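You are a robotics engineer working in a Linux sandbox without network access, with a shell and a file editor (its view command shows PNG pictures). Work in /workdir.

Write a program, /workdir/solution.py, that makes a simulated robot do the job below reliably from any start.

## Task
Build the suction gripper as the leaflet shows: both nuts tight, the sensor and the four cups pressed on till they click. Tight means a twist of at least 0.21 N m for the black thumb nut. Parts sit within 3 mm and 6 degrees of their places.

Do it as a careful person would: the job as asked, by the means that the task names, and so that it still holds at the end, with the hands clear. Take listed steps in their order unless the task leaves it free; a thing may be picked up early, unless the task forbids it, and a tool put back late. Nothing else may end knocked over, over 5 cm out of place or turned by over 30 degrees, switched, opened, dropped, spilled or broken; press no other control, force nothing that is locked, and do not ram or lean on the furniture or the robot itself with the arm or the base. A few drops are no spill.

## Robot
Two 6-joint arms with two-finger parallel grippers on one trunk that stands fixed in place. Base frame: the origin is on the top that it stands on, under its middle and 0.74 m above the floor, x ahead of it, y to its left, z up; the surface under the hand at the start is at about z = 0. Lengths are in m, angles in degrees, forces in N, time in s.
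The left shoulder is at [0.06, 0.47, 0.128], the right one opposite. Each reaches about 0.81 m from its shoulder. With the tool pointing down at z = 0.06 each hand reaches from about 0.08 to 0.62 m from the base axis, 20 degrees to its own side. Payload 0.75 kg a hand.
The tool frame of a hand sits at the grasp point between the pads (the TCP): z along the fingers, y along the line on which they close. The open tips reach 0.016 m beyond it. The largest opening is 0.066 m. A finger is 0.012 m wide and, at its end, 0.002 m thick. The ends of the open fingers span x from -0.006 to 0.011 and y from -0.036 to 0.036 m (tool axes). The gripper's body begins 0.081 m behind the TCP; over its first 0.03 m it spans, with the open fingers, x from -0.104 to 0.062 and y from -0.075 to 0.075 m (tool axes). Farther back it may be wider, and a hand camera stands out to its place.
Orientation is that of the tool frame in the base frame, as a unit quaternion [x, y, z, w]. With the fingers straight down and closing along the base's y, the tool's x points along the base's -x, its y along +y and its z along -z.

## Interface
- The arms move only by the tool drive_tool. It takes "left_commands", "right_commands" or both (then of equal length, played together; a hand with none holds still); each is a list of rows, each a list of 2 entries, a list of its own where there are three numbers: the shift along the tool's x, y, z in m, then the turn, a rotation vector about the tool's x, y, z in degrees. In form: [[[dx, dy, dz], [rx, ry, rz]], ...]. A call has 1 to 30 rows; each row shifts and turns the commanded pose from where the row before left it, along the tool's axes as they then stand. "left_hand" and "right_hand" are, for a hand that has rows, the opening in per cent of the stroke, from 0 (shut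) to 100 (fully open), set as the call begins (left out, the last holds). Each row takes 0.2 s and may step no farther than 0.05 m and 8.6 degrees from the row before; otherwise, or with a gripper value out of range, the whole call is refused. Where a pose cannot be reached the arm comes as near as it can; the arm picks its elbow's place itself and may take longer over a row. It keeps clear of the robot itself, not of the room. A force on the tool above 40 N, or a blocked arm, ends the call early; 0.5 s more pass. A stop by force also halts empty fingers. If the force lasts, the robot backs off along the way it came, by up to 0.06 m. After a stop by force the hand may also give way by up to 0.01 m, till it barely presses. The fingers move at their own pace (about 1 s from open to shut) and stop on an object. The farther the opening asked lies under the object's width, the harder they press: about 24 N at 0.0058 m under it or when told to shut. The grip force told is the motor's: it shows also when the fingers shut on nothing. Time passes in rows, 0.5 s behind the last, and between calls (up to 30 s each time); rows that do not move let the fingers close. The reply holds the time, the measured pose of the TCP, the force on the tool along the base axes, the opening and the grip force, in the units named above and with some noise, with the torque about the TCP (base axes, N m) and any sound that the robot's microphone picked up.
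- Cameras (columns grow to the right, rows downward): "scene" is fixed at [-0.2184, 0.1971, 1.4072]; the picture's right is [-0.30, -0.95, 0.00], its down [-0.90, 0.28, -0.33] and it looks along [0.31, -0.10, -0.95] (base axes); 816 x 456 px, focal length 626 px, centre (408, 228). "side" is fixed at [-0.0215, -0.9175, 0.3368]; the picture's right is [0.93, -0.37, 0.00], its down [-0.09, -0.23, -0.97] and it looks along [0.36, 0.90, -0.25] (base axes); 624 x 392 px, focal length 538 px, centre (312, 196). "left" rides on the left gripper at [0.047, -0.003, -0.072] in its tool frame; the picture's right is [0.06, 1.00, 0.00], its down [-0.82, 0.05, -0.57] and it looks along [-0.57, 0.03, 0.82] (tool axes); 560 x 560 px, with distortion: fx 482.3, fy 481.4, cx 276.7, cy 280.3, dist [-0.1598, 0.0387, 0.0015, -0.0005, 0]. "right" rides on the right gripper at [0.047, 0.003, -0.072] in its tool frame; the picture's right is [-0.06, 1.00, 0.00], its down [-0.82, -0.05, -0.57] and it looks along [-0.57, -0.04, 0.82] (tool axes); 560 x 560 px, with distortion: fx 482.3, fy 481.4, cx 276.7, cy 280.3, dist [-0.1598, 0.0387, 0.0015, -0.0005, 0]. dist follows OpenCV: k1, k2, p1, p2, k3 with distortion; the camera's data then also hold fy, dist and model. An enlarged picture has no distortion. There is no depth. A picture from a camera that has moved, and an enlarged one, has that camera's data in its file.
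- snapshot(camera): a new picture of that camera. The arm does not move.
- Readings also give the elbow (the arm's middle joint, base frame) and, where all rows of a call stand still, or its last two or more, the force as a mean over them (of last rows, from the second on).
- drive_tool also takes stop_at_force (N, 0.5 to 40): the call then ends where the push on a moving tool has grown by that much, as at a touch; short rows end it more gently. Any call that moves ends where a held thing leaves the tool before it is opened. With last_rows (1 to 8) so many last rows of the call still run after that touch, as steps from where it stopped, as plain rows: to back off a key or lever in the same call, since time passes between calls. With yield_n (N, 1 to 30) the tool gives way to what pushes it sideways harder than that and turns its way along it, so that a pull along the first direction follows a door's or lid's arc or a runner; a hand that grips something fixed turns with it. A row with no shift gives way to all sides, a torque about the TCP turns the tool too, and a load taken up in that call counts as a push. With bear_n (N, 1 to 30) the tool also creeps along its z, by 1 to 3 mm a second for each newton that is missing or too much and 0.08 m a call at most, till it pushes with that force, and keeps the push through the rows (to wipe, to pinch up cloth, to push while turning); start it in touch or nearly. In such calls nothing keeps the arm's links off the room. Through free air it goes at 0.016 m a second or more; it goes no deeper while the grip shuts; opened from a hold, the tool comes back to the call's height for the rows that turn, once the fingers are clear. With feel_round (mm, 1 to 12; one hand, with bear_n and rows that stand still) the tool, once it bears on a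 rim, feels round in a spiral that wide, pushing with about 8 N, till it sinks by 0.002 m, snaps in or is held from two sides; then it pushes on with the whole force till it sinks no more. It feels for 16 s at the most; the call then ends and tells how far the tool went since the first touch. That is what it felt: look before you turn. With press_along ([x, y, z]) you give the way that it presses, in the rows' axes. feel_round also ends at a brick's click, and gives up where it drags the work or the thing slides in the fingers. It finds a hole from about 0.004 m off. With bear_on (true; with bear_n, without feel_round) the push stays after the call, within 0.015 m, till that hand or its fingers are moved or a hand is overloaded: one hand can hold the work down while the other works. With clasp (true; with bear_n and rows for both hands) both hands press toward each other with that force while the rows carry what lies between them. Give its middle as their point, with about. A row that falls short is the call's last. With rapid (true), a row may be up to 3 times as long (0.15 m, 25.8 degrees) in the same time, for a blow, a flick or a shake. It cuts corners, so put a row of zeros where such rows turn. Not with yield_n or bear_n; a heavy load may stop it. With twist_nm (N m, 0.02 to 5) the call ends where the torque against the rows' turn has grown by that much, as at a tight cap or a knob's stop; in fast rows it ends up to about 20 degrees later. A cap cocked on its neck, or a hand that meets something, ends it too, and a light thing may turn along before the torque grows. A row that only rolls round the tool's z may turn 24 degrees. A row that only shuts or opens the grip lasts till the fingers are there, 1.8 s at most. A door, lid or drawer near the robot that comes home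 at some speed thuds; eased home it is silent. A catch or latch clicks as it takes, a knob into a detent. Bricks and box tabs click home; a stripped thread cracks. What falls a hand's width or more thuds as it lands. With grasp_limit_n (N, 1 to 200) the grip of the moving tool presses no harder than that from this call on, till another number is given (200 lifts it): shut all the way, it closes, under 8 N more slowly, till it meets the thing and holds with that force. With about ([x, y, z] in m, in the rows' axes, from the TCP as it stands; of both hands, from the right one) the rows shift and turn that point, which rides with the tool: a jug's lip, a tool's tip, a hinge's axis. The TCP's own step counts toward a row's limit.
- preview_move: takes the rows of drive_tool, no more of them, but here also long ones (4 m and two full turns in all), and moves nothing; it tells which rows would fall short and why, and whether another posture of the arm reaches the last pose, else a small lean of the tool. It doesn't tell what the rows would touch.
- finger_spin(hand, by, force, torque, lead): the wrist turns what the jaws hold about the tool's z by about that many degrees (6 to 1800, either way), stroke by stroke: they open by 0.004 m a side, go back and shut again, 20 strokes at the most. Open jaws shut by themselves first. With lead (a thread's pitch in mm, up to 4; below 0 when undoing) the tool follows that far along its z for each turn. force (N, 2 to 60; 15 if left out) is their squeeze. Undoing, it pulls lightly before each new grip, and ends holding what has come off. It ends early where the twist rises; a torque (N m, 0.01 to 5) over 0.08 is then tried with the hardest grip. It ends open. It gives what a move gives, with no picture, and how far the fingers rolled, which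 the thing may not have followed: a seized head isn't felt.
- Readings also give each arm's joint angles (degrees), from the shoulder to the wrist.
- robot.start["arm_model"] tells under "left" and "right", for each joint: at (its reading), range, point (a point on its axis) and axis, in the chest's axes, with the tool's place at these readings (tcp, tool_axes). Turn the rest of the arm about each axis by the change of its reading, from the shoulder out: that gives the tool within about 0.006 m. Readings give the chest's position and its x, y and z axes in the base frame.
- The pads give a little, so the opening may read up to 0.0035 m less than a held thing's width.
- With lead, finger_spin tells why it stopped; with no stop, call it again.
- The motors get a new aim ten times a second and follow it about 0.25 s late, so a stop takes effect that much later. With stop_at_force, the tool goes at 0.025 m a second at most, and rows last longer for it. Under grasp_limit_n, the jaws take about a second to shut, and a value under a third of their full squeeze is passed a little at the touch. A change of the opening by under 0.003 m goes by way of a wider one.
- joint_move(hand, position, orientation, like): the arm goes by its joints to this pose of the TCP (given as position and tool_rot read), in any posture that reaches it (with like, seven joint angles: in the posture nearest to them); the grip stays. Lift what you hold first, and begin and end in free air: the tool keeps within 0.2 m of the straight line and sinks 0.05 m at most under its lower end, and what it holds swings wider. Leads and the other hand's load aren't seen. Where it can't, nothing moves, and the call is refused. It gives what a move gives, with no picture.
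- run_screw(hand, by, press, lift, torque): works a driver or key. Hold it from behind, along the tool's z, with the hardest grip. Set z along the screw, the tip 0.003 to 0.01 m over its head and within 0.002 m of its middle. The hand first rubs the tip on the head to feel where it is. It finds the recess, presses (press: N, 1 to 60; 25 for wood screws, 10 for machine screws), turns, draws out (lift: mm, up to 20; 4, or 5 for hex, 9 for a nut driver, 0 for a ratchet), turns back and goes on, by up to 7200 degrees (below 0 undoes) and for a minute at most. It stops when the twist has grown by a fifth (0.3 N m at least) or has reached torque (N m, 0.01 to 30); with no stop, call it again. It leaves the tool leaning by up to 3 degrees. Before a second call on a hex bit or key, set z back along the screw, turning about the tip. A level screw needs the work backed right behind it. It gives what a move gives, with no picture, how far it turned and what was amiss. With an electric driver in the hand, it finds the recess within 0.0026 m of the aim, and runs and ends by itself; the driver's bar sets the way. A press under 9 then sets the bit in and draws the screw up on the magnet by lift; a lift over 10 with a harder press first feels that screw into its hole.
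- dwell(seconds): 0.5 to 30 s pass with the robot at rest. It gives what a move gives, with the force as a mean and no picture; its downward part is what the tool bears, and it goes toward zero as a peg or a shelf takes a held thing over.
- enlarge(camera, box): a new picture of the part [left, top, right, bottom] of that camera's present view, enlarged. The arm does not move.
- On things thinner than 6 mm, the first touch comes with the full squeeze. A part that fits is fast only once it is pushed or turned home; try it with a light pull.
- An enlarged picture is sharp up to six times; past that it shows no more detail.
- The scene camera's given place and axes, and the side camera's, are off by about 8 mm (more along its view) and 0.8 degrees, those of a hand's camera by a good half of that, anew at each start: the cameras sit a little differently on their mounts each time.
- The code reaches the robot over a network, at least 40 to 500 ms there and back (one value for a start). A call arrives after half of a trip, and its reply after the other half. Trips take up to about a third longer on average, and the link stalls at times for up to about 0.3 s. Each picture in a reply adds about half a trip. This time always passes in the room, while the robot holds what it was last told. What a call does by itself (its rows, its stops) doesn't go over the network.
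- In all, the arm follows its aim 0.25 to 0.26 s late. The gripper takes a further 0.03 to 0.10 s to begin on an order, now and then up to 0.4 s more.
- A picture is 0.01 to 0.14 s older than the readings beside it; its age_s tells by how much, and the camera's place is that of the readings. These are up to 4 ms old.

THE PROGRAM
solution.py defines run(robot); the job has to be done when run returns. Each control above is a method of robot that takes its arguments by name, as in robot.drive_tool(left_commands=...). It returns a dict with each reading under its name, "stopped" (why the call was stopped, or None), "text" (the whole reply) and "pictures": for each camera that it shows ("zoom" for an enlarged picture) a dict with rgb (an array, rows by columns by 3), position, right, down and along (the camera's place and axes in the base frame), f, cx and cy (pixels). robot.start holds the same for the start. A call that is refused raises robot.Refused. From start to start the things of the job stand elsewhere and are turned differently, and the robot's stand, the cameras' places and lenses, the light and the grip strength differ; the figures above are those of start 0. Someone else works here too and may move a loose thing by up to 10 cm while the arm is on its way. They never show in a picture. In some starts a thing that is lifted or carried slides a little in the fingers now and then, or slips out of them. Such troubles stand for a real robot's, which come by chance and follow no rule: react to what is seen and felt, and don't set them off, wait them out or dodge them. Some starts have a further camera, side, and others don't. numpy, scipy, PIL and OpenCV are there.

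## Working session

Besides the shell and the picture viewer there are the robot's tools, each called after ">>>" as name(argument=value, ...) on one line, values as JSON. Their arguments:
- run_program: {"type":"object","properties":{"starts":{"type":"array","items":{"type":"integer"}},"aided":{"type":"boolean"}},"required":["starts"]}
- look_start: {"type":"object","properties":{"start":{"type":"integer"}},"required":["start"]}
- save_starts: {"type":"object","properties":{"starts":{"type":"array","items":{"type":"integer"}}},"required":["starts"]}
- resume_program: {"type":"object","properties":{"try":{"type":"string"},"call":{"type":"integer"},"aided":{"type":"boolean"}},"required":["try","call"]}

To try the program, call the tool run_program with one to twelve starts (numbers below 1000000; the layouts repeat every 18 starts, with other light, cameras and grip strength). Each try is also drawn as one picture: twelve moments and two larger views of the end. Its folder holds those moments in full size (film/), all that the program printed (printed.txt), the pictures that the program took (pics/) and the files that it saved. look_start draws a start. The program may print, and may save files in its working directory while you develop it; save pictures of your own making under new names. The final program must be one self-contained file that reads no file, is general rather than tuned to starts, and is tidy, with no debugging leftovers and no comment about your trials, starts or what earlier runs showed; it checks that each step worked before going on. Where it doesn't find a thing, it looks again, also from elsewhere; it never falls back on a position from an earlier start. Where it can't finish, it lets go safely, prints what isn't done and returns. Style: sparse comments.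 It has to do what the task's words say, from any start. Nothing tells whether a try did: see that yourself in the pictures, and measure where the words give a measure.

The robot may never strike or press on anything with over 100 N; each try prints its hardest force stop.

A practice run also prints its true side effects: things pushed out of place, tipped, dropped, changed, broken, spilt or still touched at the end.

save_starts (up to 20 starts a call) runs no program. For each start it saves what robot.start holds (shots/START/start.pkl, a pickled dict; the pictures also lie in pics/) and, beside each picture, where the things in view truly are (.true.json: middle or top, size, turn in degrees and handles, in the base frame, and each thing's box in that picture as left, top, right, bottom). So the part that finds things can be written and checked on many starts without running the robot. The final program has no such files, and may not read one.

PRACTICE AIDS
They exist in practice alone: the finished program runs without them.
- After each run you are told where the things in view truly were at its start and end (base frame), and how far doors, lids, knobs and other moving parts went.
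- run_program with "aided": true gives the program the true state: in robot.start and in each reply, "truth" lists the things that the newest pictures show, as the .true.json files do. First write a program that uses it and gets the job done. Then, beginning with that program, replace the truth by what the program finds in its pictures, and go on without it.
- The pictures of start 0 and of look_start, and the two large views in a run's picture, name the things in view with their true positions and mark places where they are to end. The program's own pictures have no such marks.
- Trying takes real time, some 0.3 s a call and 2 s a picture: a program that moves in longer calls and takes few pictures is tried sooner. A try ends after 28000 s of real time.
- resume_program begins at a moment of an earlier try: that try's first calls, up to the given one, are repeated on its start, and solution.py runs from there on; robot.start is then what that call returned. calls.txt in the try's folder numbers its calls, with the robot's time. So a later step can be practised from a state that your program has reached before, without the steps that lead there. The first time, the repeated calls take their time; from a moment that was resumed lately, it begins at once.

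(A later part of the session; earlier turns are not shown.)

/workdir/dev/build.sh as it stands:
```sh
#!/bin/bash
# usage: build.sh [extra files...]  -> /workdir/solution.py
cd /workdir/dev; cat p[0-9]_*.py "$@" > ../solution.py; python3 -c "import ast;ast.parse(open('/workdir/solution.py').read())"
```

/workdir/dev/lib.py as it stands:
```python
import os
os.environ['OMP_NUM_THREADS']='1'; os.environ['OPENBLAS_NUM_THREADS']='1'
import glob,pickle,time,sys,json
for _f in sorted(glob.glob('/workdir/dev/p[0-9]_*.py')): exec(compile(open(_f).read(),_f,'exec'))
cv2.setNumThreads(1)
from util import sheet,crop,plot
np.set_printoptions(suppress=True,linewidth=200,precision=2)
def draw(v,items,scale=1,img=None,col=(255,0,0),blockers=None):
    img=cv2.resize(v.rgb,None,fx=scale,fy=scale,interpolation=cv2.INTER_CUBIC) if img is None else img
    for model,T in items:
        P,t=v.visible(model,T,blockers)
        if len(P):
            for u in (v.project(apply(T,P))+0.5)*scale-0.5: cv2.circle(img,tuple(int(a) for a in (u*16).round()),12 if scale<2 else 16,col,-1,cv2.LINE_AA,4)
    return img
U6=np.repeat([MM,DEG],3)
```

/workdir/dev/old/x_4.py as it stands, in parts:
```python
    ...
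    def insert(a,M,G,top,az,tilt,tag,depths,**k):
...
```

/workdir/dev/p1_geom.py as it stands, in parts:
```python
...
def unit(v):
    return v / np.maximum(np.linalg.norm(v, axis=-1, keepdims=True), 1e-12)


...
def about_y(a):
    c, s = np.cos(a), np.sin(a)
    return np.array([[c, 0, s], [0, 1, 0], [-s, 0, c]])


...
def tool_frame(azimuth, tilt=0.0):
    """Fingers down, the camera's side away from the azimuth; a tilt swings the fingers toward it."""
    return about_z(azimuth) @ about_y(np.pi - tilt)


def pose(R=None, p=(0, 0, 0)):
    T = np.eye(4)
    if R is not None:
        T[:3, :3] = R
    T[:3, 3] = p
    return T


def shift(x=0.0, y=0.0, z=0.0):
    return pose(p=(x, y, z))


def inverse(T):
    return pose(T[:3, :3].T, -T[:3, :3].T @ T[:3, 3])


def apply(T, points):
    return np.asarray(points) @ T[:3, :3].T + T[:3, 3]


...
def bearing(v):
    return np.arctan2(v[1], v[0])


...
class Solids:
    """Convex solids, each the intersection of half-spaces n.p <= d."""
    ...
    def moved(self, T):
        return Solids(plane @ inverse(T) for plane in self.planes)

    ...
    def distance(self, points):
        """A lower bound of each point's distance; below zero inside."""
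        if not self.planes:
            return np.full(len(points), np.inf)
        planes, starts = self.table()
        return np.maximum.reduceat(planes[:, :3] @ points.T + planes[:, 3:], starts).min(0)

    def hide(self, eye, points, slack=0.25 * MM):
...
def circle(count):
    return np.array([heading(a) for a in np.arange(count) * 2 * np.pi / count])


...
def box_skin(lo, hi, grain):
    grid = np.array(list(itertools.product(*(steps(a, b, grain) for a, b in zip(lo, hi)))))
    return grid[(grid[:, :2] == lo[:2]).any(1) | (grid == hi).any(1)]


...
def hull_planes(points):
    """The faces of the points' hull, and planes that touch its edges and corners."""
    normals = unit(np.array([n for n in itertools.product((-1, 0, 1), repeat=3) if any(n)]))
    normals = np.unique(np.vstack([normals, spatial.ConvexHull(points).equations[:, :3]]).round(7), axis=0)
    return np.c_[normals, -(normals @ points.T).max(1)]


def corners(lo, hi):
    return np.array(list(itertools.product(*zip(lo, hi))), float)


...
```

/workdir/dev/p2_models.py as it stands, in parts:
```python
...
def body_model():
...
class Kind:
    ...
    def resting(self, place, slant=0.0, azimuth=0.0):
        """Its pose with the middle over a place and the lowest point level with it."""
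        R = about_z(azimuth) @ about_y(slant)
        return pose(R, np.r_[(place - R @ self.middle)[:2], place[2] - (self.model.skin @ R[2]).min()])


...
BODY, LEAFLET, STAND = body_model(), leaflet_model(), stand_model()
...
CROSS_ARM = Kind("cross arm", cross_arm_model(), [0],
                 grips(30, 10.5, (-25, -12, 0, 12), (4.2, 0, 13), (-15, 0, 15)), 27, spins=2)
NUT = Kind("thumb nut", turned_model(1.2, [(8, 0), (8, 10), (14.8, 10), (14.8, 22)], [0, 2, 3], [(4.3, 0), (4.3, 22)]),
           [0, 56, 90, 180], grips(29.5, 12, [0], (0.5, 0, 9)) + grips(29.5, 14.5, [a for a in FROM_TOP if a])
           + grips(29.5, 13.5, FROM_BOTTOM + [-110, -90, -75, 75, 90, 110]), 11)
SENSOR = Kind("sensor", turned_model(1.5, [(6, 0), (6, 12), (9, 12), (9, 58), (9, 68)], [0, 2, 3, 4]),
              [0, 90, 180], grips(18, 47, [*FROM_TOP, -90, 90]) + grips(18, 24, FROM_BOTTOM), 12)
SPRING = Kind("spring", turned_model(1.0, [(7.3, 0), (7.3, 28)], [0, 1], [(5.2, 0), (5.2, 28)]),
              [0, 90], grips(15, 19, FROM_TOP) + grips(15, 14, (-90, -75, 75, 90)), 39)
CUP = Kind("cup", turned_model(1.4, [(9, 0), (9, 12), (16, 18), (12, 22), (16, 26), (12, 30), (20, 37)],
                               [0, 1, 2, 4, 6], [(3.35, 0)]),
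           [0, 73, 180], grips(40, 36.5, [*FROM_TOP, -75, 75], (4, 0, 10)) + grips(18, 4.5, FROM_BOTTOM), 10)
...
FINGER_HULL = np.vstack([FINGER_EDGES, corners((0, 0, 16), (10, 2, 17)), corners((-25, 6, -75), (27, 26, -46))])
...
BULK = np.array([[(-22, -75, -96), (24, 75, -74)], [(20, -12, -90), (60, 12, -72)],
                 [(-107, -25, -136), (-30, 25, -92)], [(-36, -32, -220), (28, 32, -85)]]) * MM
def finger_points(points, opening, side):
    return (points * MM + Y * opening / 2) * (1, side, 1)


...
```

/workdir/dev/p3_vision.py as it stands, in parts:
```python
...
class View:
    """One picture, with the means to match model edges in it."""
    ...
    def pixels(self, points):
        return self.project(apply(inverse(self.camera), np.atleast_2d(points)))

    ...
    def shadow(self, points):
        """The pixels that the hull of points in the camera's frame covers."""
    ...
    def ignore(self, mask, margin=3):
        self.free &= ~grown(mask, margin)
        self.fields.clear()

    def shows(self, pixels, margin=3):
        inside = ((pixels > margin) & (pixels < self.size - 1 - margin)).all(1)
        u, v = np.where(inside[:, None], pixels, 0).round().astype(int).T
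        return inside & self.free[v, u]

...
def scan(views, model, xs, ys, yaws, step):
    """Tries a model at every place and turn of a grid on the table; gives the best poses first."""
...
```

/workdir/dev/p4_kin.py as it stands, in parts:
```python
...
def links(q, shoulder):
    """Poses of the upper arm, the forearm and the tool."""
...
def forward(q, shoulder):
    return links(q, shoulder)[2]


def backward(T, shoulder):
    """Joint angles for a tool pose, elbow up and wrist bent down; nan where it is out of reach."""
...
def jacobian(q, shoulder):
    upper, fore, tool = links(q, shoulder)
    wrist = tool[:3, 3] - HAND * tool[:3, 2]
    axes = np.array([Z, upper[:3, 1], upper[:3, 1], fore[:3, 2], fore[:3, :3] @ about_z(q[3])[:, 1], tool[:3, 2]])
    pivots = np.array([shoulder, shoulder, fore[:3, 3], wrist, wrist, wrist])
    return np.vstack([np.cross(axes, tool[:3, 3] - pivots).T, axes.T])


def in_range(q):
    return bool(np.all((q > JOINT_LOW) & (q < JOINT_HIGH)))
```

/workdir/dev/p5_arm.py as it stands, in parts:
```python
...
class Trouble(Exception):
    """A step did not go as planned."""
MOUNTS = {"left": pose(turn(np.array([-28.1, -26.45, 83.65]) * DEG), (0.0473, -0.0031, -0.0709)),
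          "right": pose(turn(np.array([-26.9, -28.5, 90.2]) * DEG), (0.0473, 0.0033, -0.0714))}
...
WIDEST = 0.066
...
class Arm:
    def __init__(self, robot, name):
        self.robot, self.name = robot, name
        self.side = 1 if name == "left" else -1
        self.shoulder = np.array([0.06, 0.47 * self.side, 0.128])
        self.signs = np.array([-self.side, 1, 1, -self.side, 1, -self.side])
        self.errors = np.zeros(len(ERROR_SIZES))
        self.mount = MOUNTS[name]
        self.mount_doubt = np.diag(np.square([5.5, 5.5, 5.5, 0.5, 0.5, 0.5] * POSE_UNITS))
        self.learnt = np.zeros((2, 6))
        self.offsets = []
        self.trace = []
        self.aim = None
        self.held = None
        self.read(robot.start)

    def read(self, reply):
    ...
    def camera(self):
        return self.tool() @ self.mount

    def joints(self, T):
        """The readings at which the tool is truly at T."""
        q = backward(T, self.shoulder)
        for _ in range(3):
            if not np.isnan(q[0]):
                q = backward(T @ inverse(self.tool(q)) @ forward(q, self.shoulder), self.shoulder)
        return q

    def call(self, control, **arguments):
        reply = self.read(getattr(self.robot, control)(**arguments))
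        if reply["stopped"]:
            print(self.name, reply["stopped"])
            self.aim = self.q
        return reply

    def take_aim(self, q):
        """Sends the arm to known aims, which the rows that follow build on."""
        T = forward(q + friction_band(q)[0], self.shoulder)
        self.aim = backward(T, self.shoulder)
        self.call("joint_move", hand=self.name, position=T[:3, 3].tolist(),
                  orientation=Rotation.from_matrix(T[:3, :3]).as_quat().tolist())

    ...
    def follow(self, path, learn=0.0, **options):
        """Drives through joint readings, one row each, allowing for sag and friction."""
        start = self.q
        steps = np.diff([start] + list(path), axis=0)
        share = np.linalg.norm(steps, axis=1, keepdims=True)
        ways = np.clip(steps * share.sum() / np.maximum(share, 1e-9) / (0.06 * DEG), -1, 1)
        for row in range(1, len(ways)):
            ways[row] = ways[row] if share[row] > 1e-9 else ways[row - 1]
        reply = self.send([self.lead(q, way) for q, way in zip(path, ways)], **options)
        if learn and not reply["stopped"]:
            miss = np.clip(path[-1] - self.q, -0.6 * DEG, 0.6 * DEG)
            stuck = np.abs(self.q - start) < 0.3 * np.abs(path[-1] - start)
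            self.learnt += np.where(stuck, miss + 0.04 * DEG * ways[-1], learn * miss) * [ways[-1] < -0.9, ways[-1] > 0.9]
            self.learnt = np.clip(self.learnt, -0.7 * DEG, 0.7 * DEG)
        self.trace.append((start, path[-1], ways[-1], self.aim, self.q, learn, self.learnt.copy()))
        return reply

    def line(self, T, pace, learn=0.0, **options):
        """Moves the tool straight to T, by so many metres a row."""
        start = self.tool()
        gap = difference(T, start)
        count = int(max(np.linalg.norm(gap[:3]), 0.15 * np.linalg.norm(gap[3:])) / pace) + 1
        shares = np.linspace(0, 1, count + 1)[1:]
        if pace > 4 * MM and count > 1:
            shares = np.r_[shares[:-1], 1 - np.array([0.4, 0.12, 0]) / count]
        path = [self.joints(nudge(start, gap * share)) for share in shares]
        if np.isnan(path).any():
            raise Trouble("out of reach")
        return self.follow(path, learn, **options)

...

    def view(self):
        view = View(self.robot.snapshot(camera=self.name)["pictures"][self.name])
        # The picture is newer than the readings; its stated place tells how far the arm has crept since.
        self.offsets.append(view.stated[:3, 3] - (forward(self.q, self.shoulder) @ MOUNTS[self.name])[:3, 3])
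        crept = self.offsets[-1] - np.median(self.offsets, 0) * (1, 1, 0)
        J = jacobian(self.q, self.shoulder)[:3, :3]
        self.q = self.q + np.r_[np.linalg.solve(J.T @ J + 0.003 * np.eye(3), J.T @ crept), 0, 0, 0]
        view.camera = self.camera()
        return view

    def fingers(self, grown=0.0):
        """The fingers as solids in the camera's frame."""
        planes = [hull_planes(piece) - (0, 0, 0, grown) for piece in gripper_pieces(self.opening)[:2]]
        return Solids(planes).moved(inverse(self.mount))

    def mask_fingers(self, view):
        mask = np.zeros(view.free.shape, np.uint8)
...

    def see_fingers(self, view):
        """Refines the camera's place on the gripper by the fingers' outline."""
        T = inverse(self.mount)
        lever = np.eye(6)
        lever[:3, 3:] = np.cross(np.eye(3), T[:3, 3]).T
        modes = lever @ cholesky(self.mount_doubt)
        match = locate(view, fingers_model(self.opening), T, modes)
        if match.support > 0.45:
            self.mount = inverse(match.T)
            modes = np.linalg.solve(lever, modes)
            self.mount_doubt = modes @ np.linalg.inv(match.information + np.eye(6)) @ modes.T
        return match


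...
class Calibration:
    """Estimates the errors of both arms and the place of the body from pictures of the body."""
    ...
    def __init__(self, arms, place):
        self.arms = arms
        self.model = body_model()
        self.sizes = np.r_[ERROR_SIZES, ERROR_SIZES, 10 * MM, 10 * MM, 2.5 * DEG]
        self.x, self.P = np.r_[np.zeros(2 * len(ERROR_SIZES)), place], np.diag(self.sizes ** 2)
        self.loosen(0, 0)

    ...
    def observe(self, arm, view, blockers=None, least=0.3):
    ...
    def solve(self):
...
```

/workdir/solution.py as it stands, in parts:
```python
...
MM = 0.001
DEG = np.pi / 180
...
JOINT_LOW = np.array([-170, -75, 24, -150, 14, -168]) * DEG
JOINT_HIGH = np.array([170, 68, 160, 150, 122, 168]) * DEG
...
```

View /workdir/pics/a.png

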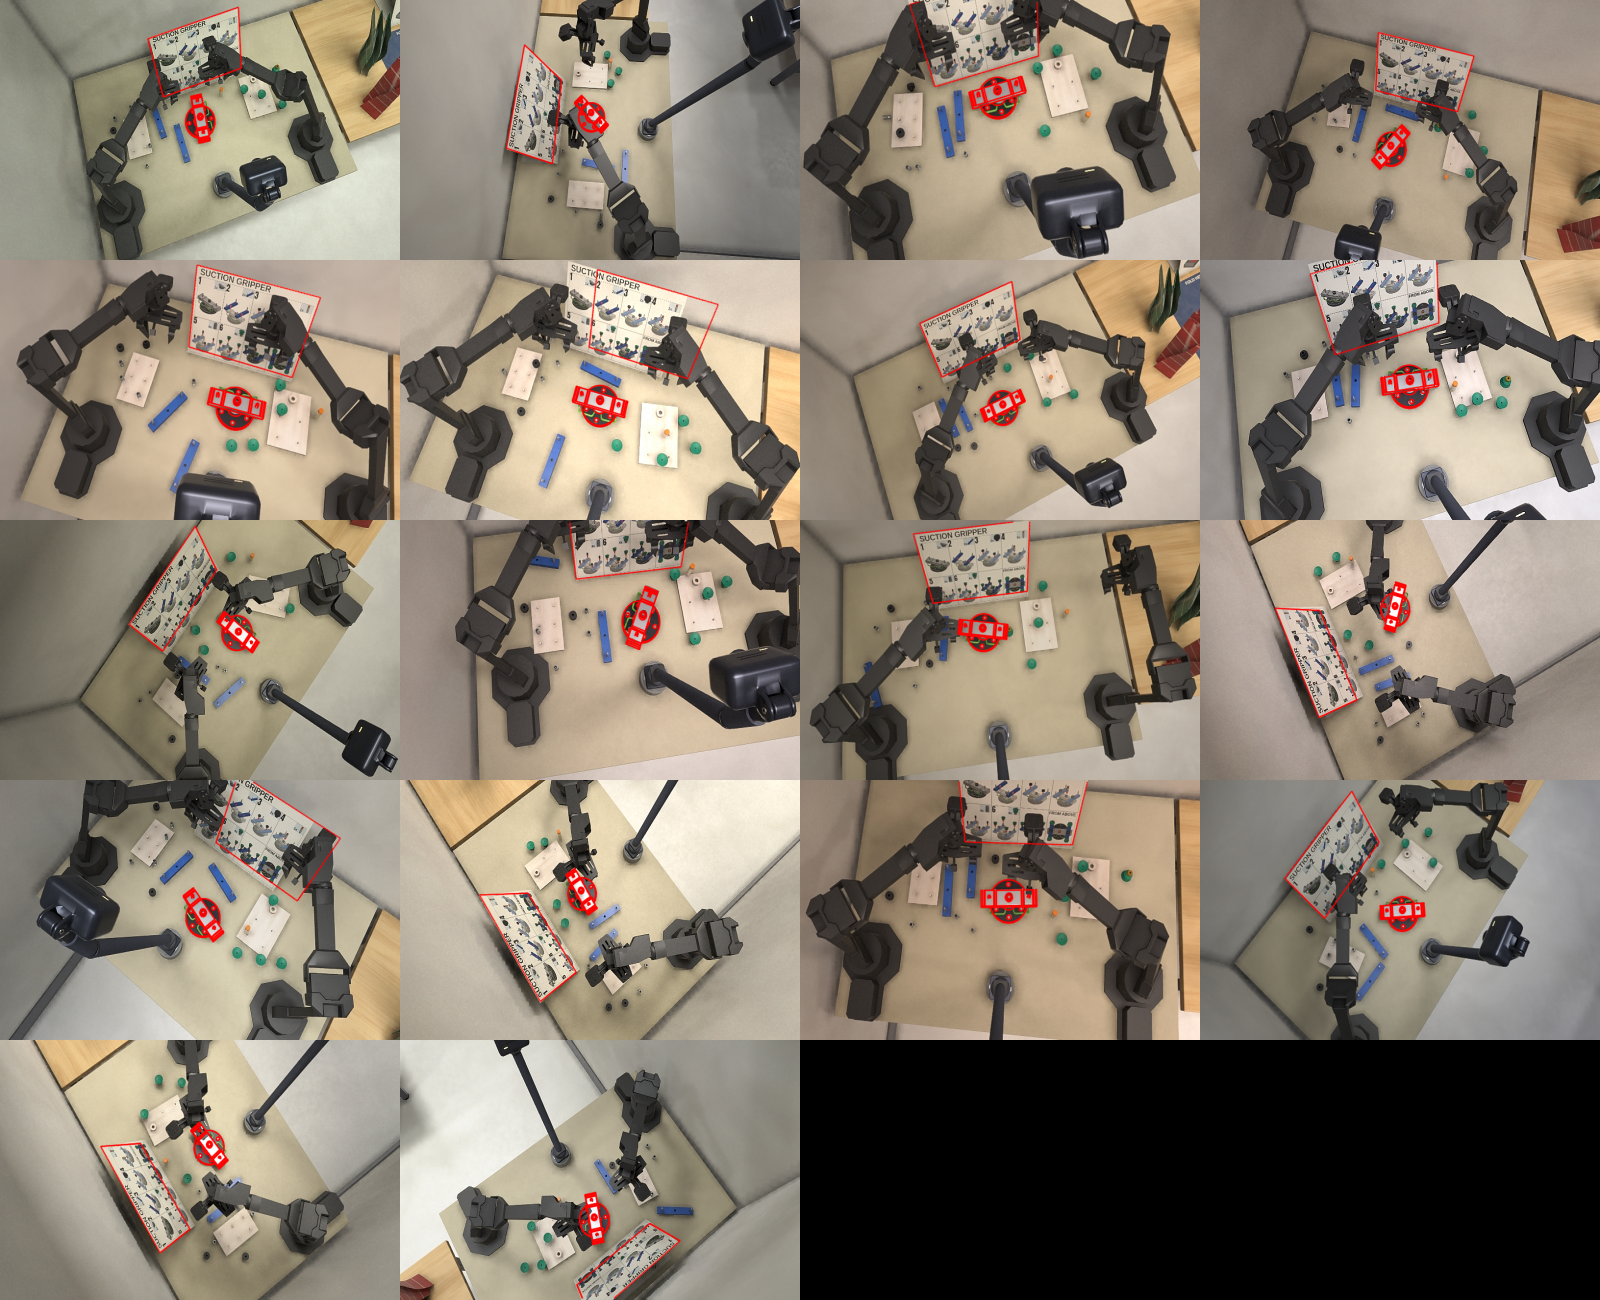

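```bash
cd /workdir/dev; cat > p6_plan.py <<'E'


# ---------------------------------------------------------------- room to move

FINGER_PLANES = hull_planes(FINGER_HULL * MM).astype(np.float32)
BULK_CORNERS = np.vstack([corners(*box) for box in BULK])
LINK_RADII = np.array([50, 45, 45, 55, 45, 40, 40, 40]) * MM
SIDE_LIMITS = (-0.70, 0.578)
SIGHT = about_y(-22 * DEG) @ Z
Reach = collections.namedtuple("Reach", "cost arm grip tool opening way")


def link_balls(q, shoulder):
    upper, fore, _ = links(q, shoulder)
    return np.vstack([apply(upper, [(0, 0, 0.14), (0, 0, 0.21), (0, 0, 0.275)]),
                      apply(fore, np.outer([0, 0.08, 0.16, 0.23, 0.3], Z))])


def strain(q):
    """How awkward a posture is: near a joint's limit, or with the soft forearm rolled far."""
    return 3 * np.exp(-np.minimum(q - JOINT_LOW, JOINT_HIGH - q) / (9 * DEG)).sum() + (q[3] / (70 * DEG)) ** 2


class Room:
    """What one arm has to keep clear of, and the postures and paths that do."""

    def __init__(self, arm, points, solids, front):
        self.arm, self.solids, self.front = arm, solids, front
        self.points = points.astype(np.float32)
        self.tree = spatial.cKDTree(points)

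    def gaps(self, q, opening):
        """The room left round the fingers, under them, round the gripper's bulk, and round the links."""
        tool = self.arm.tool(q)
        local = (self.points - tool[:3, 3].astype(np.float32)) @ tool[:3, :3].astype(np.float32)
        local[:, 1] = np.abs(local[:, 1])
        local = local[(local[:, 2] < 0.05) & (local[:, 1] < 0.11) & (np.abs(local[:, 0] + 0.025) < 0.12)]
        near = local[(np.abs(local[:, 0]) < 0.055) & (local[:, 2] > -0.1)] - np.float32(Y * opening / 2)
        fingers = (FINGER_PLANES[:, :3] @ near.T + FINGER_PLANES[:, 3:]).max(0).min(initial=0.03)
        balls = link_balls(q, self.arm.shoulder)
        local = np.vstack([local, apply(inverse(tool), balls[:3])]).T
        outside = np.maximum(np.maximum(BULK[:, 0, :, None] - local, local - BULK[:, 1, :, None]), 0)
        distances = np.sqrt(np.square(outside).sum(1).min(0))
        distances[-3:] -= LINK_RADII[:3]
        tips = apply(tool, np.vstack([finger_points(FINGER_HULL, opening, side) for side in (-1, 1)]))
        hull = np.vstack([apply(tool, BULK_CORNERS), balls])
        radii = np.r_[np.zeros(len(BULK_CORNERS)), LINK_RADII]
        walls = (np.c_[self.front - hull[:, 0], SIDE_LIMITS[1] - hull[:, 1], hull[:, 1] - SIDE_LIMITS[0]].min(1) - radii).min()
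        return np.array([fingers, tips[:, 2].min() + 2.5 * MM, min(distances.min(), hull[:, 2].min()) - 5 * MM,
                         min((self.tree.query(balls)[0] - LINK_RADII).min() - 10 * MM, 3 * walls)])

    def gap_round(self, model, T):
        return self.tree.query(apply(T, model.skin[::2]), distance_upper_bound=0.04)[0].min(initial=0.04)

    def slack(self, q, opening):
        gap = self.gaps(q, opening).min()
        if self.arm.held:
            model, T = self.arm.held.kind.model, self.arm.tool(q) @ self.arm.held.T
            gap = min(gap, self.gap_round(model, T), apply(T, model.skin)[:, 2].min())
        return gap

    def passable(self, path, opening, margin=18 * MM):
        """Whether a path keeps the margin, which may taper off toward ends that lie close to something."""
        fine = [path[0]]
        for a, b in zip(path, path[1:]):
            fine += list(np.linspace(a, b, self.arm.paces(a, b, 14 * MM, 5 * DEG) + 1)[1:])
        spots = np.array([forward(q, self.arm.shoulder)[:3, 3] for q in fine])
        run = np.r_[0, np.cumsum(np.linalg.norm(np.diff(spots, axis=0), axis=1))]
        first, last = (self.slack(q, opening) - 2 * MM for q in (path[0], path[-1]))
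        needed = np.minimum(margin, np.minimum(first + 0.12 * run, last + 0.12 * (run[-1] - run)))
        order = np.random.default_rng(0).permutation(len(fine))
        return all(self.slack(fine[i], opening) > needed[i] for i in order)

    def raised(self, q, height):
        """The posture with the tool at least that high, drawn in or pushed out as far as it must be."""
        T = self.arm.tool(q)
        if T[2, 3] >= height:
            return q
        out = unit((T[:3, 3] - self.arm.shoulder) * (1, 1, 0))
        for back in (0, 0.03, -0.03, 0.06, 0.1):
            higher = self.arm.joints(shift(*(Z * (height - T[2, 3]) - back * out)) @ T)
            if in_range(higher):
                return higher
        return q

    def route(self, goal, opening):
        start = self.arm.q
        rng = np.random.default_rng(0)
        vias = [[]] + [[self.raised(start, a), self.raised(goal, b)] for a, b in
                       ((0.12, 0.12), (0.17, 0.17), (0.22, 0.22), (0.28, 0.28), (0.34, 0.34), (0, 0.22), (0.22, 0))]
        for via in vias:
            if self.passable([start, *via, goal], opening):
                return [*via, goal]
        for margin in np.repeat([18 * MM, 10 * MM], 120):
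            first, last = (self.raised(q, rng.uniform(0.05, 0.3)) for q in (start, goal))
            middle = first + (last - first) * rng.uniform(-0.2, 1.2, 6) + rng.normal(size=6) * 12 * DEG
            if in_range(middle) and self.slack(middle, opening) > margin:
                if self.passable([start, first, middle, last, goal], opening, margin):
                    return [first, middle, last, goal]
        raise Trouble("no free way for the %s arm" % self.arm.name)

    def viewpoint(self, point, distance, azimuth=None, tilt=8 * DEG):
        """The cost and posture of the best clear view of a point, or None."""
        azimuth = bearing(point - self.arm.shoulder) if azimuth is None else azimuth
        choices = []
        for swing, tip, scale in itertools.product(np.arange(-180, 180, 20) * DEG, np.array([-30, -15, 0, 15, 30]) * DEG,
                                                   (0.8, 1, 1.25)):
            R = tool_frame(azimuth + swing, tilt + tip)
            eye = point - scale * distance * R @ SIGHT
            T = pose(R, eye - R @ self.arm.mount[:3, 3])
            q = backward(T, self.arm.shoulder)
            if in_range(q):
                choices.append((strain(q) + 0.5 * swing ** 2 + 6 * tip ** 2 + 4 * abs(scale - 1), T, eye))
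        around = point + np.vstack([0.02 * circle(6), np.zeros(3)])
        for cost, T, eye in sorted(choices, key=lambda choice: choice[0]):
            q = self.arm.joints(T)
            if in_range(q) and self.slack(q, WIDEST) > 20 * MM and not self.solids.hide(eye, around).any():
                return cost, q
        return None

    def reach(self, kind, T, grip, seated=False):
        """The easiest way to close this grip on a part at T and draw it away, or to set it there; else None."""
        choices = []
        for spin in kind.spins:
            tool = T @ spin @ inverse(grip.G)
            if tool[2, 2] < -0.3:
                q = backward(tool, self.arm.shoulder)
                if in_range(q):
                    choices.append((strain(q) + 10 * tool[2, 1] ** 2, tool))
        best = None
        for cost, tool in sorted(choices, key=lambda choice: choice[0]):
            if best and cost > best.cost - 0.1:
                break
            q = self.arm.joints(tool)
            for spare in ([8 * MM] if seated else [16 * MM, 10 * MM]) if in_range(q) else []:
                gaps = self.gaps(q, grip.width + spare)
                if gaps.min() < (-1 * MM if seated else 0):
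                    continue
                total = cost + (2 * np.exp(-gaps / (3 * MM)) * (0.3 if seated else 1, 0.3, 1, 1)).sum() + 0.3 * (spare < 12 * MM)
                if best and total > best.cost:
                    continue
                way = self.way_out(kind, T, tool, grip.width + spare, gaps.min(), seated)
                if way is not None:
                    best = Reach(total + 1 - way[2], self.arm, grip, tool, grip.width + spare, way)
        return best

    def way_out(self, kind, T, tool, opening, gap, seated):
        """A straight stretch along which the hand and the part are free."""
        lengths = np.array([10, 22, 40]) * MM + (kind.travel - 15 * MM) * seated * np.array([0, 0.5, 1]) + 10 * MM * seated * Z
        ways = [Z] if seated else [Z, -tool[:3, 2], unit(unit(-tool[:3, 2] * (1, 1, 0)) + 0.05 * Z)]
        touch = 0 if seated else min(self.gap_round(kind.model, T), 4 * MM) - 0.7 * MM
        for way in ways:
            for length in lengths:
                lift = shift(*way * length)
                q = self.arm.joints(lift @ tool)
                if not in_range(q) or self.gaps(q, opening).min() < min(gap, 3 * MM) - 1 * MM:
                    break
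                if not seated and self.gap_round(kind.model, lift @ T) < touch:
                    break
            else:
                return way
        return None
E
python3 - <<'E'
s=open('p5_arm.py').read()
s=s.replace('''    def line(self, T, pace''','''    def paces(self, a, b, length, angle):
        """How many steps it takes between two postures if none is to be longer than these."""
        far = np.linalg.norm(forward(a, self.shoulder)[:3, 3] - forward(b, self.shoulder)[:3, 3])
        return int(max(far / length, np.abs(b - a).max() / angle)) + 1

    def travel(self, path, **options):
        """Drives through postures, easing in at each."""
        rows = []
        for a, b in zip([self.q] + path, path):
            if not np.array_equal(a, b):
                count = self.paces(a, b, 35 * MM, 7 * DEG)
                rows += [a + (b - a) * share / count for share in [*range(1, count), count - 0.35, count]]
        return self.follow(rows + [path[-1]], **options)

    def line(self, T, pace''')
a=s.index("    def view(self):"); b=s.index("    def see_fingers")
s=s[:a]+'''    def view(self):
        view = View(self.robot.snapshot(camera=self.name)["pictures"][self.name])
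        # The picture is newer than the readings; its stated place tells how far the arm has crept since.
        self.offsets.append(view.camera[:3, 3] - (forward(self.q, self.shoulder) @ MOUNTS[self.name])[:3, 3])
        crept = self.offsets[-1] - np.median(self.offsets, 0) * (1, 1, 0)
        J = jacobian(self.q, self.shoulder)[:3, :3]
        self.q = self.q + np.r_[np.linalg.solve(J.T @ J + 0.003 * np.eye(3), J.T @ crept), 0, 0, 0]
        view.camera = self.camera()
        return view

    def mask_fingers(self, view):
        for side in (-1, 1):
            hull = apply(inverse(self.mount), finger_points(FINGER_HULL, self.opening, side))
            view.ignore(view.shadow(np.vstack([np.linspace(a, b, 12) for a, b in itertools.combinations(hull, 2)])))

'''+s[b:]
s=s.replace("self.model = body_model()","self.model = BODY").replace("ERROR_SIZES, 10 * MM, 10 * MM, 2.5 * DEG]","ERROR_SIZES, 18 * MM, 18 * MM, 3 * DEG]")
open('p5_arm.py','w').write(s)
E
cat > p8_cell.py <<'E'


# ---------------------------------------------------------------- the table as last seen

class Part:
    """A part with its pose: on the table, in the tool's frame while held, in the body's frame once fitted."""

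    def __init__(self, kind, T):
        self.kind, self.T = kind, T

    def middle(self):
        return apply(self.T, self.kind.middle)


PARKING = (0.30, 0.42, 0.29)


class Cell:
    def __init__(self, robot):
        self.robot = robot
        self.arms = [Arm(robot, "left"), Arm(robot, "right")]
        self.calibration = self.leaflet = None
        self.boards, self.loose, self.fitted = [], [], []

    def body(self):
        return self.calibration.body()

    def fixtures(self):
        return [(STAND, np.eye(4)), (LEAFLET, self.leaflet), (self.calibration.model, self.body())]

    def room(self, arm, without=None, extra=()):
        things = self.fixtures() + self.boards + list(extra)
        things += [(part.kind.model, part.T) for part in self.loose if part is not without]
        other = self.arms[arm is self.arms[0]]
        q = self.parking(other)
        points = [apply(T, model.skin) for model, T in things] + [apply(other.tool(q), HAND_SKIN)]
        solids = sum((model.solids.moved(T) for model, T in self.fixtures()), Solids())
        return Room(arm, np.vstack(points), solids, max(0.61, self.leaflet[0, 3] + 0.1))

    def parking(self, arm):
        return backward(pose(tool_frame(-12 * DEG * arm.side), np.multiply(PARKING, (1, arm.side, 1))), arm.shoulder)

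    def move(self, arm, goal, opening=None):
        """Takes an arm to a posture by a free way, once the other one is parked."""
        other = self.arms[arm is self.arms[0]]
        if np.abs(other.q - self.parking(other)).max() > 5 * DEG:
            self.move(other, self.parking(other))
        path = self.room(arm).route(goal, max(arm.opening, opening or 0))
        arm.travel(path, opening=opening)
        if np.linalg.norm(arm.tool()[:3, 3] - arm.tool(goal)[:3, 3]) > 15 * MM:
            raise Trouble("the %s arm did not arrive" % arm.name)
E
cat >> p2_models.py <<'E'


HAND_SKIN = np.vstack([box_skin(*box, 20 * MM) for box in [*BULK, np.array([(-20, -58, -75), (20, 58, 17)]) * MM]])
E
cat > offline.py <<'E'
from lib import *
TR=pickle.load(open('/workdir/dev/truth18.pkl','rb'))
KINDS={'blue cross arm':CROSS_ARM,'stem spring':SPRING,'black thumb nut':NUT,'green suction cup':CUP,'sheet sensor':SENSOR}
class Fake:
    def __init__(s,n): s.start=pickle.load(open(f'/workdir/shots/{n}/start.pkl','rb'))
def part_from(t):
    k=KINDS[t['name']]; T=k.resting(np.array([*t['centre'][:2],t['foot_top_z'][0]]),t['tilt']*DEG,(t['yaw']+(90 if k is CROSS_ARM else 0))*DEG); return Part(k,T)
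E
python3 - <<'E'
from offline import *
for s in range(18):
    print(s,[(t['name'][-6:],t['centre'],t['yaw'],t['tilt'],t['size']) for t in TR[s] if t['tilt']], [sum(t['name']==n for t in TR[s]) for n in KINDS])
c=Cell(Fake(0)); c.calibration=Calibration(c.arms,[0.29,0.017,0]); c.leaflet=shift(0.54,-0.05)
for a in c.arms: a.q=c.parking(a)
r=c.room(c.arms[0]); q=c.parking(c.arms[0]); print(q/DEG,r.gaps(q,0.066),len(r.points)); t0=time.time()
for i in range(100): r.gaps(q,0.066)
print(time.time()-t0); print([len(k.model.skin) for k in KINDS.values()],[len(k.grips) for k in KINDS.values()])
E
```

```text
0 [('on cup', [0.408, -0.435, 0.019], -173.0, 180, [0.04, 0.04, 0.037])] [2, 4, 2, 4, 1]
1 [('spring', [0.229, 0.393, 0.007], 179.0, 90, [0.015, 0.015, 0.028]), ('on cup', [0.385, -0.408, 0.019], -100.0, 180, [0.04, 0.04, 0.037])] [2, 3, 2, 4, 1]
2 [('spring', [0.36, 0.398, 0.007], -13.0, 90, [0.015, 0.015, 0.028]), ('mb nut', [0.432, 0.289, 0.014], -87.0, 90, [0.03, 0.03, 0.022]), ('mb nut', [0.285, 0.354, 0.024], 165.0, 7, [0.03, 0.03, 0.022])] [2, 4, 2, 4, 1]
3 [('mb nut', [0.439, 0.229, 0.011], -150.0, 180, [0.03, 0.03, 0.022]), ('on cup', [0.391, -0.17, 0.019], -14.0, 180, [0.04, 0.04, 0.037])] [2, 4, 2, 4, 1]
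4 [('mb nut', [0.414, 0.379, 0.011], 150.0, 180, [0.03, 0.03, 0.022])] [2, 4, 2, 4, 1]
5 [] [2, 4, 2, 4, 1]
6 [] [2, 4, 2, 4, 1]
7 [('mb nut', [0.516, 0.359, 0.011], 177.0, 180, [0.03, 0.03, 0.022]), ('on cup', [0.235, -0.352, 0.019], -75.0, 180, [0.04, 0.04, 0.037])] [2, 4, 2, 4, 1]
8 [] [2, 2, 2, 4, 1]
9 [] [2, 4, 2, 4, 1]
10 [('on cup', [0.369, -0.088, 0.019], 122.0, 180, [0.04, 0.04, 0.037])] [2, 4, 2, 4, 1]
11 [] [2, 4, 2, 4, 1]
12 [] [2, 4, 2, 4, 1]
13 [('spring', [0.309, 0.284, 0.007], 173.0, 90, [0.015, 0.015, 0.028])] [2, 4, 2, 4, 1]
14 [('on cup', [0.393, -0.444, 0.019], 134.0, 180, [0.04, 0.04, 0.037])] [2, 4, 2, 4, 1]
15 [] [2, 4, 2, 4, 1]
16 [('spring', [0.264, 0.237, 0.007], 177.0, 90, [0.015, 0.015, 0.028])] [2, 4, 2, 4, 1]
17 [('spring', [0.295, 0.189, 0.007], -9.0, 90, [0.015, 0.015, 0.028])] [2, 4, 2, 4, 1]
[-11.77 -20.41  98.92  -0.   101.49   0.23] [0.03 0.28 0.2  0.03] 6680
0.07806754112243652
[709, 104, 220, 432, 324] [12, 17, 31, 27, 27]
```

```bash
cd /workdir/dev; python3 - <<'E'
s=open('p5_arm.py').read()
s=s.replace('''                  orientation=Rotation.from_matrix(T[:3, :3]).as_quat().tolist())''','''                  orientation=Rotation.from_matrix(T[:3, :3]).as_quat().tolist(),
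                  like=np.insert(self.aim * self.signs / DEG, 2, 0).tolist())''')
s=s.replace('''            print(self.name, reply["stopped"])\n''','').replace("        self.trace = []\n","").replace("        self.trace.append((start, path[-1], ways[-1], self.aim, self.q, learn, self.learnt.copy()))\n","")
open('p5_arm.py','w').write(s)
s=open('p6_plan.py').read()
s=s.replace('''vias = [[]] + [[self.raised(start, a), self.raised(goal, b)] for a, b in
                       ((0.12, 0.12), (0.17, 0.17), (0.22, 0.22), (0.28, 0.28), (0.34, 0.34), (0, 0.22), (0.22, 0))]
        for via in vias:
''','''for a, b in ((0.13, 0.13), (0.17, 0.17), (0.22, 0.22), (0.28, 0.28), (0.34, 0.34), (0, 0.22), (0.22, 0)):
            via = [self.raised(start, a), self.raised(goal, b)]
''')
open('p6_plan.py','w').write(s)
E
cat >> p8_cell.py <<'E'

    def look_at(self, point, distance, arms=None, opening=WIDEST, **wishes):
        """Brings the handiest camera over a point and takes a picture."""
        choices = [(self.room(arm).viewpoint(point, distance, **wishes), arm) for arm in arms or self.arms]
        choices = [(choice, arm) for choice, arm in choices if choice]
        if not choices:
            raise Trouble("no clear view")
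        (_, q), arm = min(choices, key=lambda c: c[0][0] + 2 * np.linalg.norm(point - c[1].shoulder)
                          + 0.5 * np.linalg.norm(point - c[1].tool()[:3, 3]))
        self.move(arm, q, opening)
        return arm, arm.view()

    def set_up(self):
        """Parks the arms, finds the body and the leaflet, and calibrates both arms on the body."""
        for arm in self.arms:
            arm.take_aim(self.parking(arm))
        scene = View(self.robot.snapshot(camera="scene")["pictures"]["scene"])
        self.leaflet = scan([scene], LEAFLET, (0.38, 0.72), (-0.25, 0.25), np.arange(-12, 13, 2) * DEG, 5 * MM)[0][1]
        seen = scan([scene], BODY, (0.05, 0.55), (-0.3, 0.3), np.arange(0, 180, 6) * DEG, 5 * MM)[0][1]
        self.calibration = Calibration(self.arms, np.r_[seen[:2, 3], bearing(seen[:3, 0])])
        for arm in self.arms:
            for swing, tilt, opening in ((0, 0, WIDEST), (45, 25, 0.035), (-50, 0, WIDEST)):
                top = self.body()[:3, 3] + 0.1 * Z
                _, view = self.look_at(top, 0.21, [arm], opening, tilt=tilt * DEG,
                                       azimuth=bearing(top - arm.shoulder) + swing * DEG)
                arm.see_fingers(view)
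                arm.mask_fingers(view)
                self.calibration.observe(arm, view)
        self.leaflet = shift(*(self.body() - seen)[:3, 3]) @ self.leaflet

    def sweep(self, middle, radius):
        """Pictures that cover the table round a point, the nearest places first."""
        places = np.array(list(itertools.product(np.arange(-0.03, 0.6, 0.025), np.arange(-0.55, 0.56, 0.025), [0.02])))
        solids = self.room(self.arms[0]).solids
        places = places[(solids.distance(places) > 0.015) & (np.linalg.norm(places - middle, axis=1) < radius)]
        places = places[(places[:, 0] < self.leaflet[0, 3] - 0.09) | (np.abs(places[:, 1] - self.leaflet[1, 3]) > 0.21)]
        while len(places) > 4:
            crowd = spatial.cKDTree(places).query_ball_point(places, 0.15, return_length=True)
            point = places[(crowd * np.exp(-2 * np.linalg.norm(places - middle, axis=1))).argmax()]
            places = places[np.linalg.norm(places - point, axis=1) > 0.06]
            try:
                arm, view = self.look_at(point, 0.34)
            except Trouble:
                continue
            arm.mask_fingers(view)
            eye = view.camera[:3, 3]
            near = np.linalg.norm(places - eye, axis=1) < 0.48
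            places = places[~(near & view.shows(view.pixels(places), 25) & ~solids.hide(eye, places))]
            middle = point
            yield arm, view
E
cat > d_collect.py <<'E'

import pickle
np.set_printoptions(suppress=True, linewidth=200, precision=2)
KN={'blue cross arm':CROSS_ARM,'stem spring':SPRING,'black thumb nut':NUT,'green suction cup':CUP,'sheet sensor':SENSOR}
def run(robot):
    log=[]; snap=robot.snapshot; last={}
    def snapshot(camera):
        r=snap(camera=camera); last['r']=r; return r
    class R:
        def __getattr__(s,k): return snapshot if k=='snapshot' else getattr(robot,k)
    _view=Arm.view
    def view(a):
        v=_view(a); log.append(dict(arm=a.name,q=a.q.copy(),opening=a.opening,pic=last['r']['pictures'][a.name],truth=last['r']['truth'],tag=last.get('tag'))); return v
    Arm.view=view
    _call=Arm.call
    def call(a,c,**k):
        r=_call(a,c,**k)
        if r['stopped']: print(a.name,r['clock'],r['stopped'])
        return r
    Arm.call=call
    c=Cell(R())
    try:
        last['tag']='cal'; c.set_up(); last['tag']='sweep'; n=len(list(c.sweep(np.array([0.3,-0.45,0]),2)))
        things={(t['name'],round(t['centre'][0],2),round(t['centre'][1],2)):t for e in log for t in e['truth']}.values()
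        b=[t for t in things if t['name']=='gripper body'][0]; l=[t for t in things if t['name']=='leaflet'][0]
        print('views',n,'body',(c.body()[:2,3]-b['centre'][:2])/MM,'leaflet',(c.leaflet[:2,3]-l['centre'][:2])/MM,'sightings',len(c.calibration.sightings))
        last['tag']='near'
        for t in sorted(things,key=lambda t:t['centre'][1]):
            if t['name'] in KN:
                try: c.look_at(np.array(t['centre']),0.19)
                except Trouble as e: print(t['name'],t['centre'],e)
    finally:
        pickle.dump(dict(log=log,x=c.calibration.x,P=c.calibration.P,leaflet=c.leaflet,mounts=[a.mount for a in c.arms]),open('data.pkl','wb'))
E
./build.sh d_collect.py; python3 - <<'E'
from offline import *
for n in (0,9):
    c=Cell(Fake(n)); b=[t for t in TR[n] if t['name']=='gripper body'][0]; l=[t for t in TR[n] if t['name']=='leaflet'][0]
    c.calibration=Calibration(c.arms,[*b['centre'][:2],b['yaw']*DEG]); c.leaflet=shift(*l['centre'][:2])
    for a in c.arms: a.q=c.parking(a)
    def travel(a,path,**k): a.q=path[-1]
    Arm.travel=travel
    def view(a):
        v=View(Fake(n).start['pictures'][a.name]); v.camera=a.camera(); return v
    Arm.view=view; t0=time.time()
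    for a,v in c.sweep(np.array([0.3,-0.45,0]),2): print(a.name,a.tool()[:3,3],a.q/DEG,round(time.time()-t0,1))
E
```

```text
right [ 0.28 -0.53  0.25] [-22.42 -23.92 109.77   8.02  94.42 -91.64] 0.2
right [ 0.19 -0.29  0.25] [ 47.33 -26.51 111.72   8.01  95.38 -93.83] 0.5
left [0.21 0.22 0.25] [-53.73 -13.8  100.93  -7.98  92.24  85.29] 0.6
left [0.29 0.41 0.25] [ -7.54 -22.94 108.91  -8.02  94.19  90.87] 0.7
left [0.36 0.44 0.25] [ -5.61 -16.51 103.45  -0.09  85.06   0.66] 0.9
left [0.25 0.48 0.27] [  2.07 -27.61 108.19   0.11 106.41   0.87] 1.0
right [ 0.24 -0.17  0.25] [58.66 -7.67 94.84  0.08 84.83 -0.6 ] 1.4
right [ 0.41 -0.44  0.25] [ 5.   -7.18 94.32  0.08 84.87 -0.59] 1.6
right [ 0.11 -0.33  0.21] [ 85.52 -27.67 122.32 -12.49 104.73 146.53] 1.7
right [ 0.17 -0.34  0.27] [ 50.56 -30.98 110.58  -0.13 107.4   -1.02] 1.8
left [0.2  0.3  0.21] [-33.51 -20.49 116.69 -19.87  95.44 120.13] 2.0
left [0.37 0.31 0.25] [-27.67  -6.61  93.6   -0.08  85.     0.55] 2.1
left [0.17 0.26 0.21] [ -71.69   -9.97  106.93   10.42  103.59 -152.64] 2.3
left [0.3  0.17 0.25] [-51.38   0.43  85.55  -0.07  86.02   0.49] 2.4
right [ 0.13 -0.29  0.25] [  60.97  -28.61  113.21    6.85   99.62 -121.37] 2.5
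right [ 0.12 -0.21  0.25] [ 76.27 -22.67 108.79   0.11  85.88  -0.79] 2.6
left [0.24 0.34 0.25] [-30.35 -23.02 108.97  -7.24  97.53 115.37] 2.8
right [ 0.41 -0.34  0.25] [19.74 -1.82 88.32  0.08 85.51 -0.54] 2.9
right [ 0.2  -0.53  0.21] [ -40.01  -27.02  121.86   12.29  104.67 -147.11] 3.0
right [ 0.28 -0.53  0.25] [-22.42 -23.92 109.77   8.02  94.42 -91.64] 0.1
right [ 0.19 -0.29  0.25] [ 47.33 -26.51 111.72   8.01  95.38 -93.83] 0.3
left [0.2  0.2  0.25] [-56.39  -9.49  96.65  -7.69  95.13 106.31] 0.4
left [0.29 0.41 0.25] [ -7.54 -22.94 108.91  -8.02  94.19  90.87] 0.5
left [0.36 0.44 0.25] [ -5.61 -16.51 103.45  -0.09  85.06   0.66] 0.6
left [0.25 0.48 0.27] [  2.07 -27.61 108.19   0.11 106.41   0.87] 0.7
right [ 0.32 -0.26  0.16] [  17.85   -6.    117.99   40.73   70.18 -100.68] 1.1
right [ 0.44 -0.38  0.25] [13.37 -0.05 86.22  0.07 85.83 -0.53] 1.2
right [ 0.27 -0.35  0.25] [ 22.77 -22.61 108.74   8.02  94.   -90.65] 1.3
right [ 0.11 -0.33  0.21] [ 85.52 -27.67 122.32 -12.49 104.73 146.53] 1.4
right [ 0.36 -0.51  0.25] [ -8.33 -16.28 103.33   0.1   84.95  -0.7 ] 1.5
left [0.25 0.42 0.21] [ -2.97 -18.68 115.15 -11.32 103.6  150.05] 1.7
left [0.39 0.34 0.25] [-20.8   -6.28  93.25  -0.08  85.03   0.55] 2.6
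left [0.27 0.41 0.25] [ -18.44  -22.32  108.42    3.94  100.89 -150.46] 2.8
right [ 0.13 -0.29  0.25] [  60.97  -28.61  113.21    6.85   99.62 -121.37] 3.0
right [ 0.33 -0.29  0.25] [ 33.6  -12.2   99.47   0.09  84.73  -0.64] 3.1
right [ 0.11 -0.16  0.25] [ 81.2  -14.3  101.49   0.09  84.8   -0.67] 3.2
```

```bash
cd /workdir/dev; sed -i 's/arm, view = self.look_at(point, 0.34)/arm, view = self.look_at(point, 0.37)/; s/axis=1) < 0.48$/axis=1) < 0.5/; s/while len(places) > 4:/while len(places) > 15:/' p8_cell.py; ./build.sh d_collect.py
```

```text
(no output)
```

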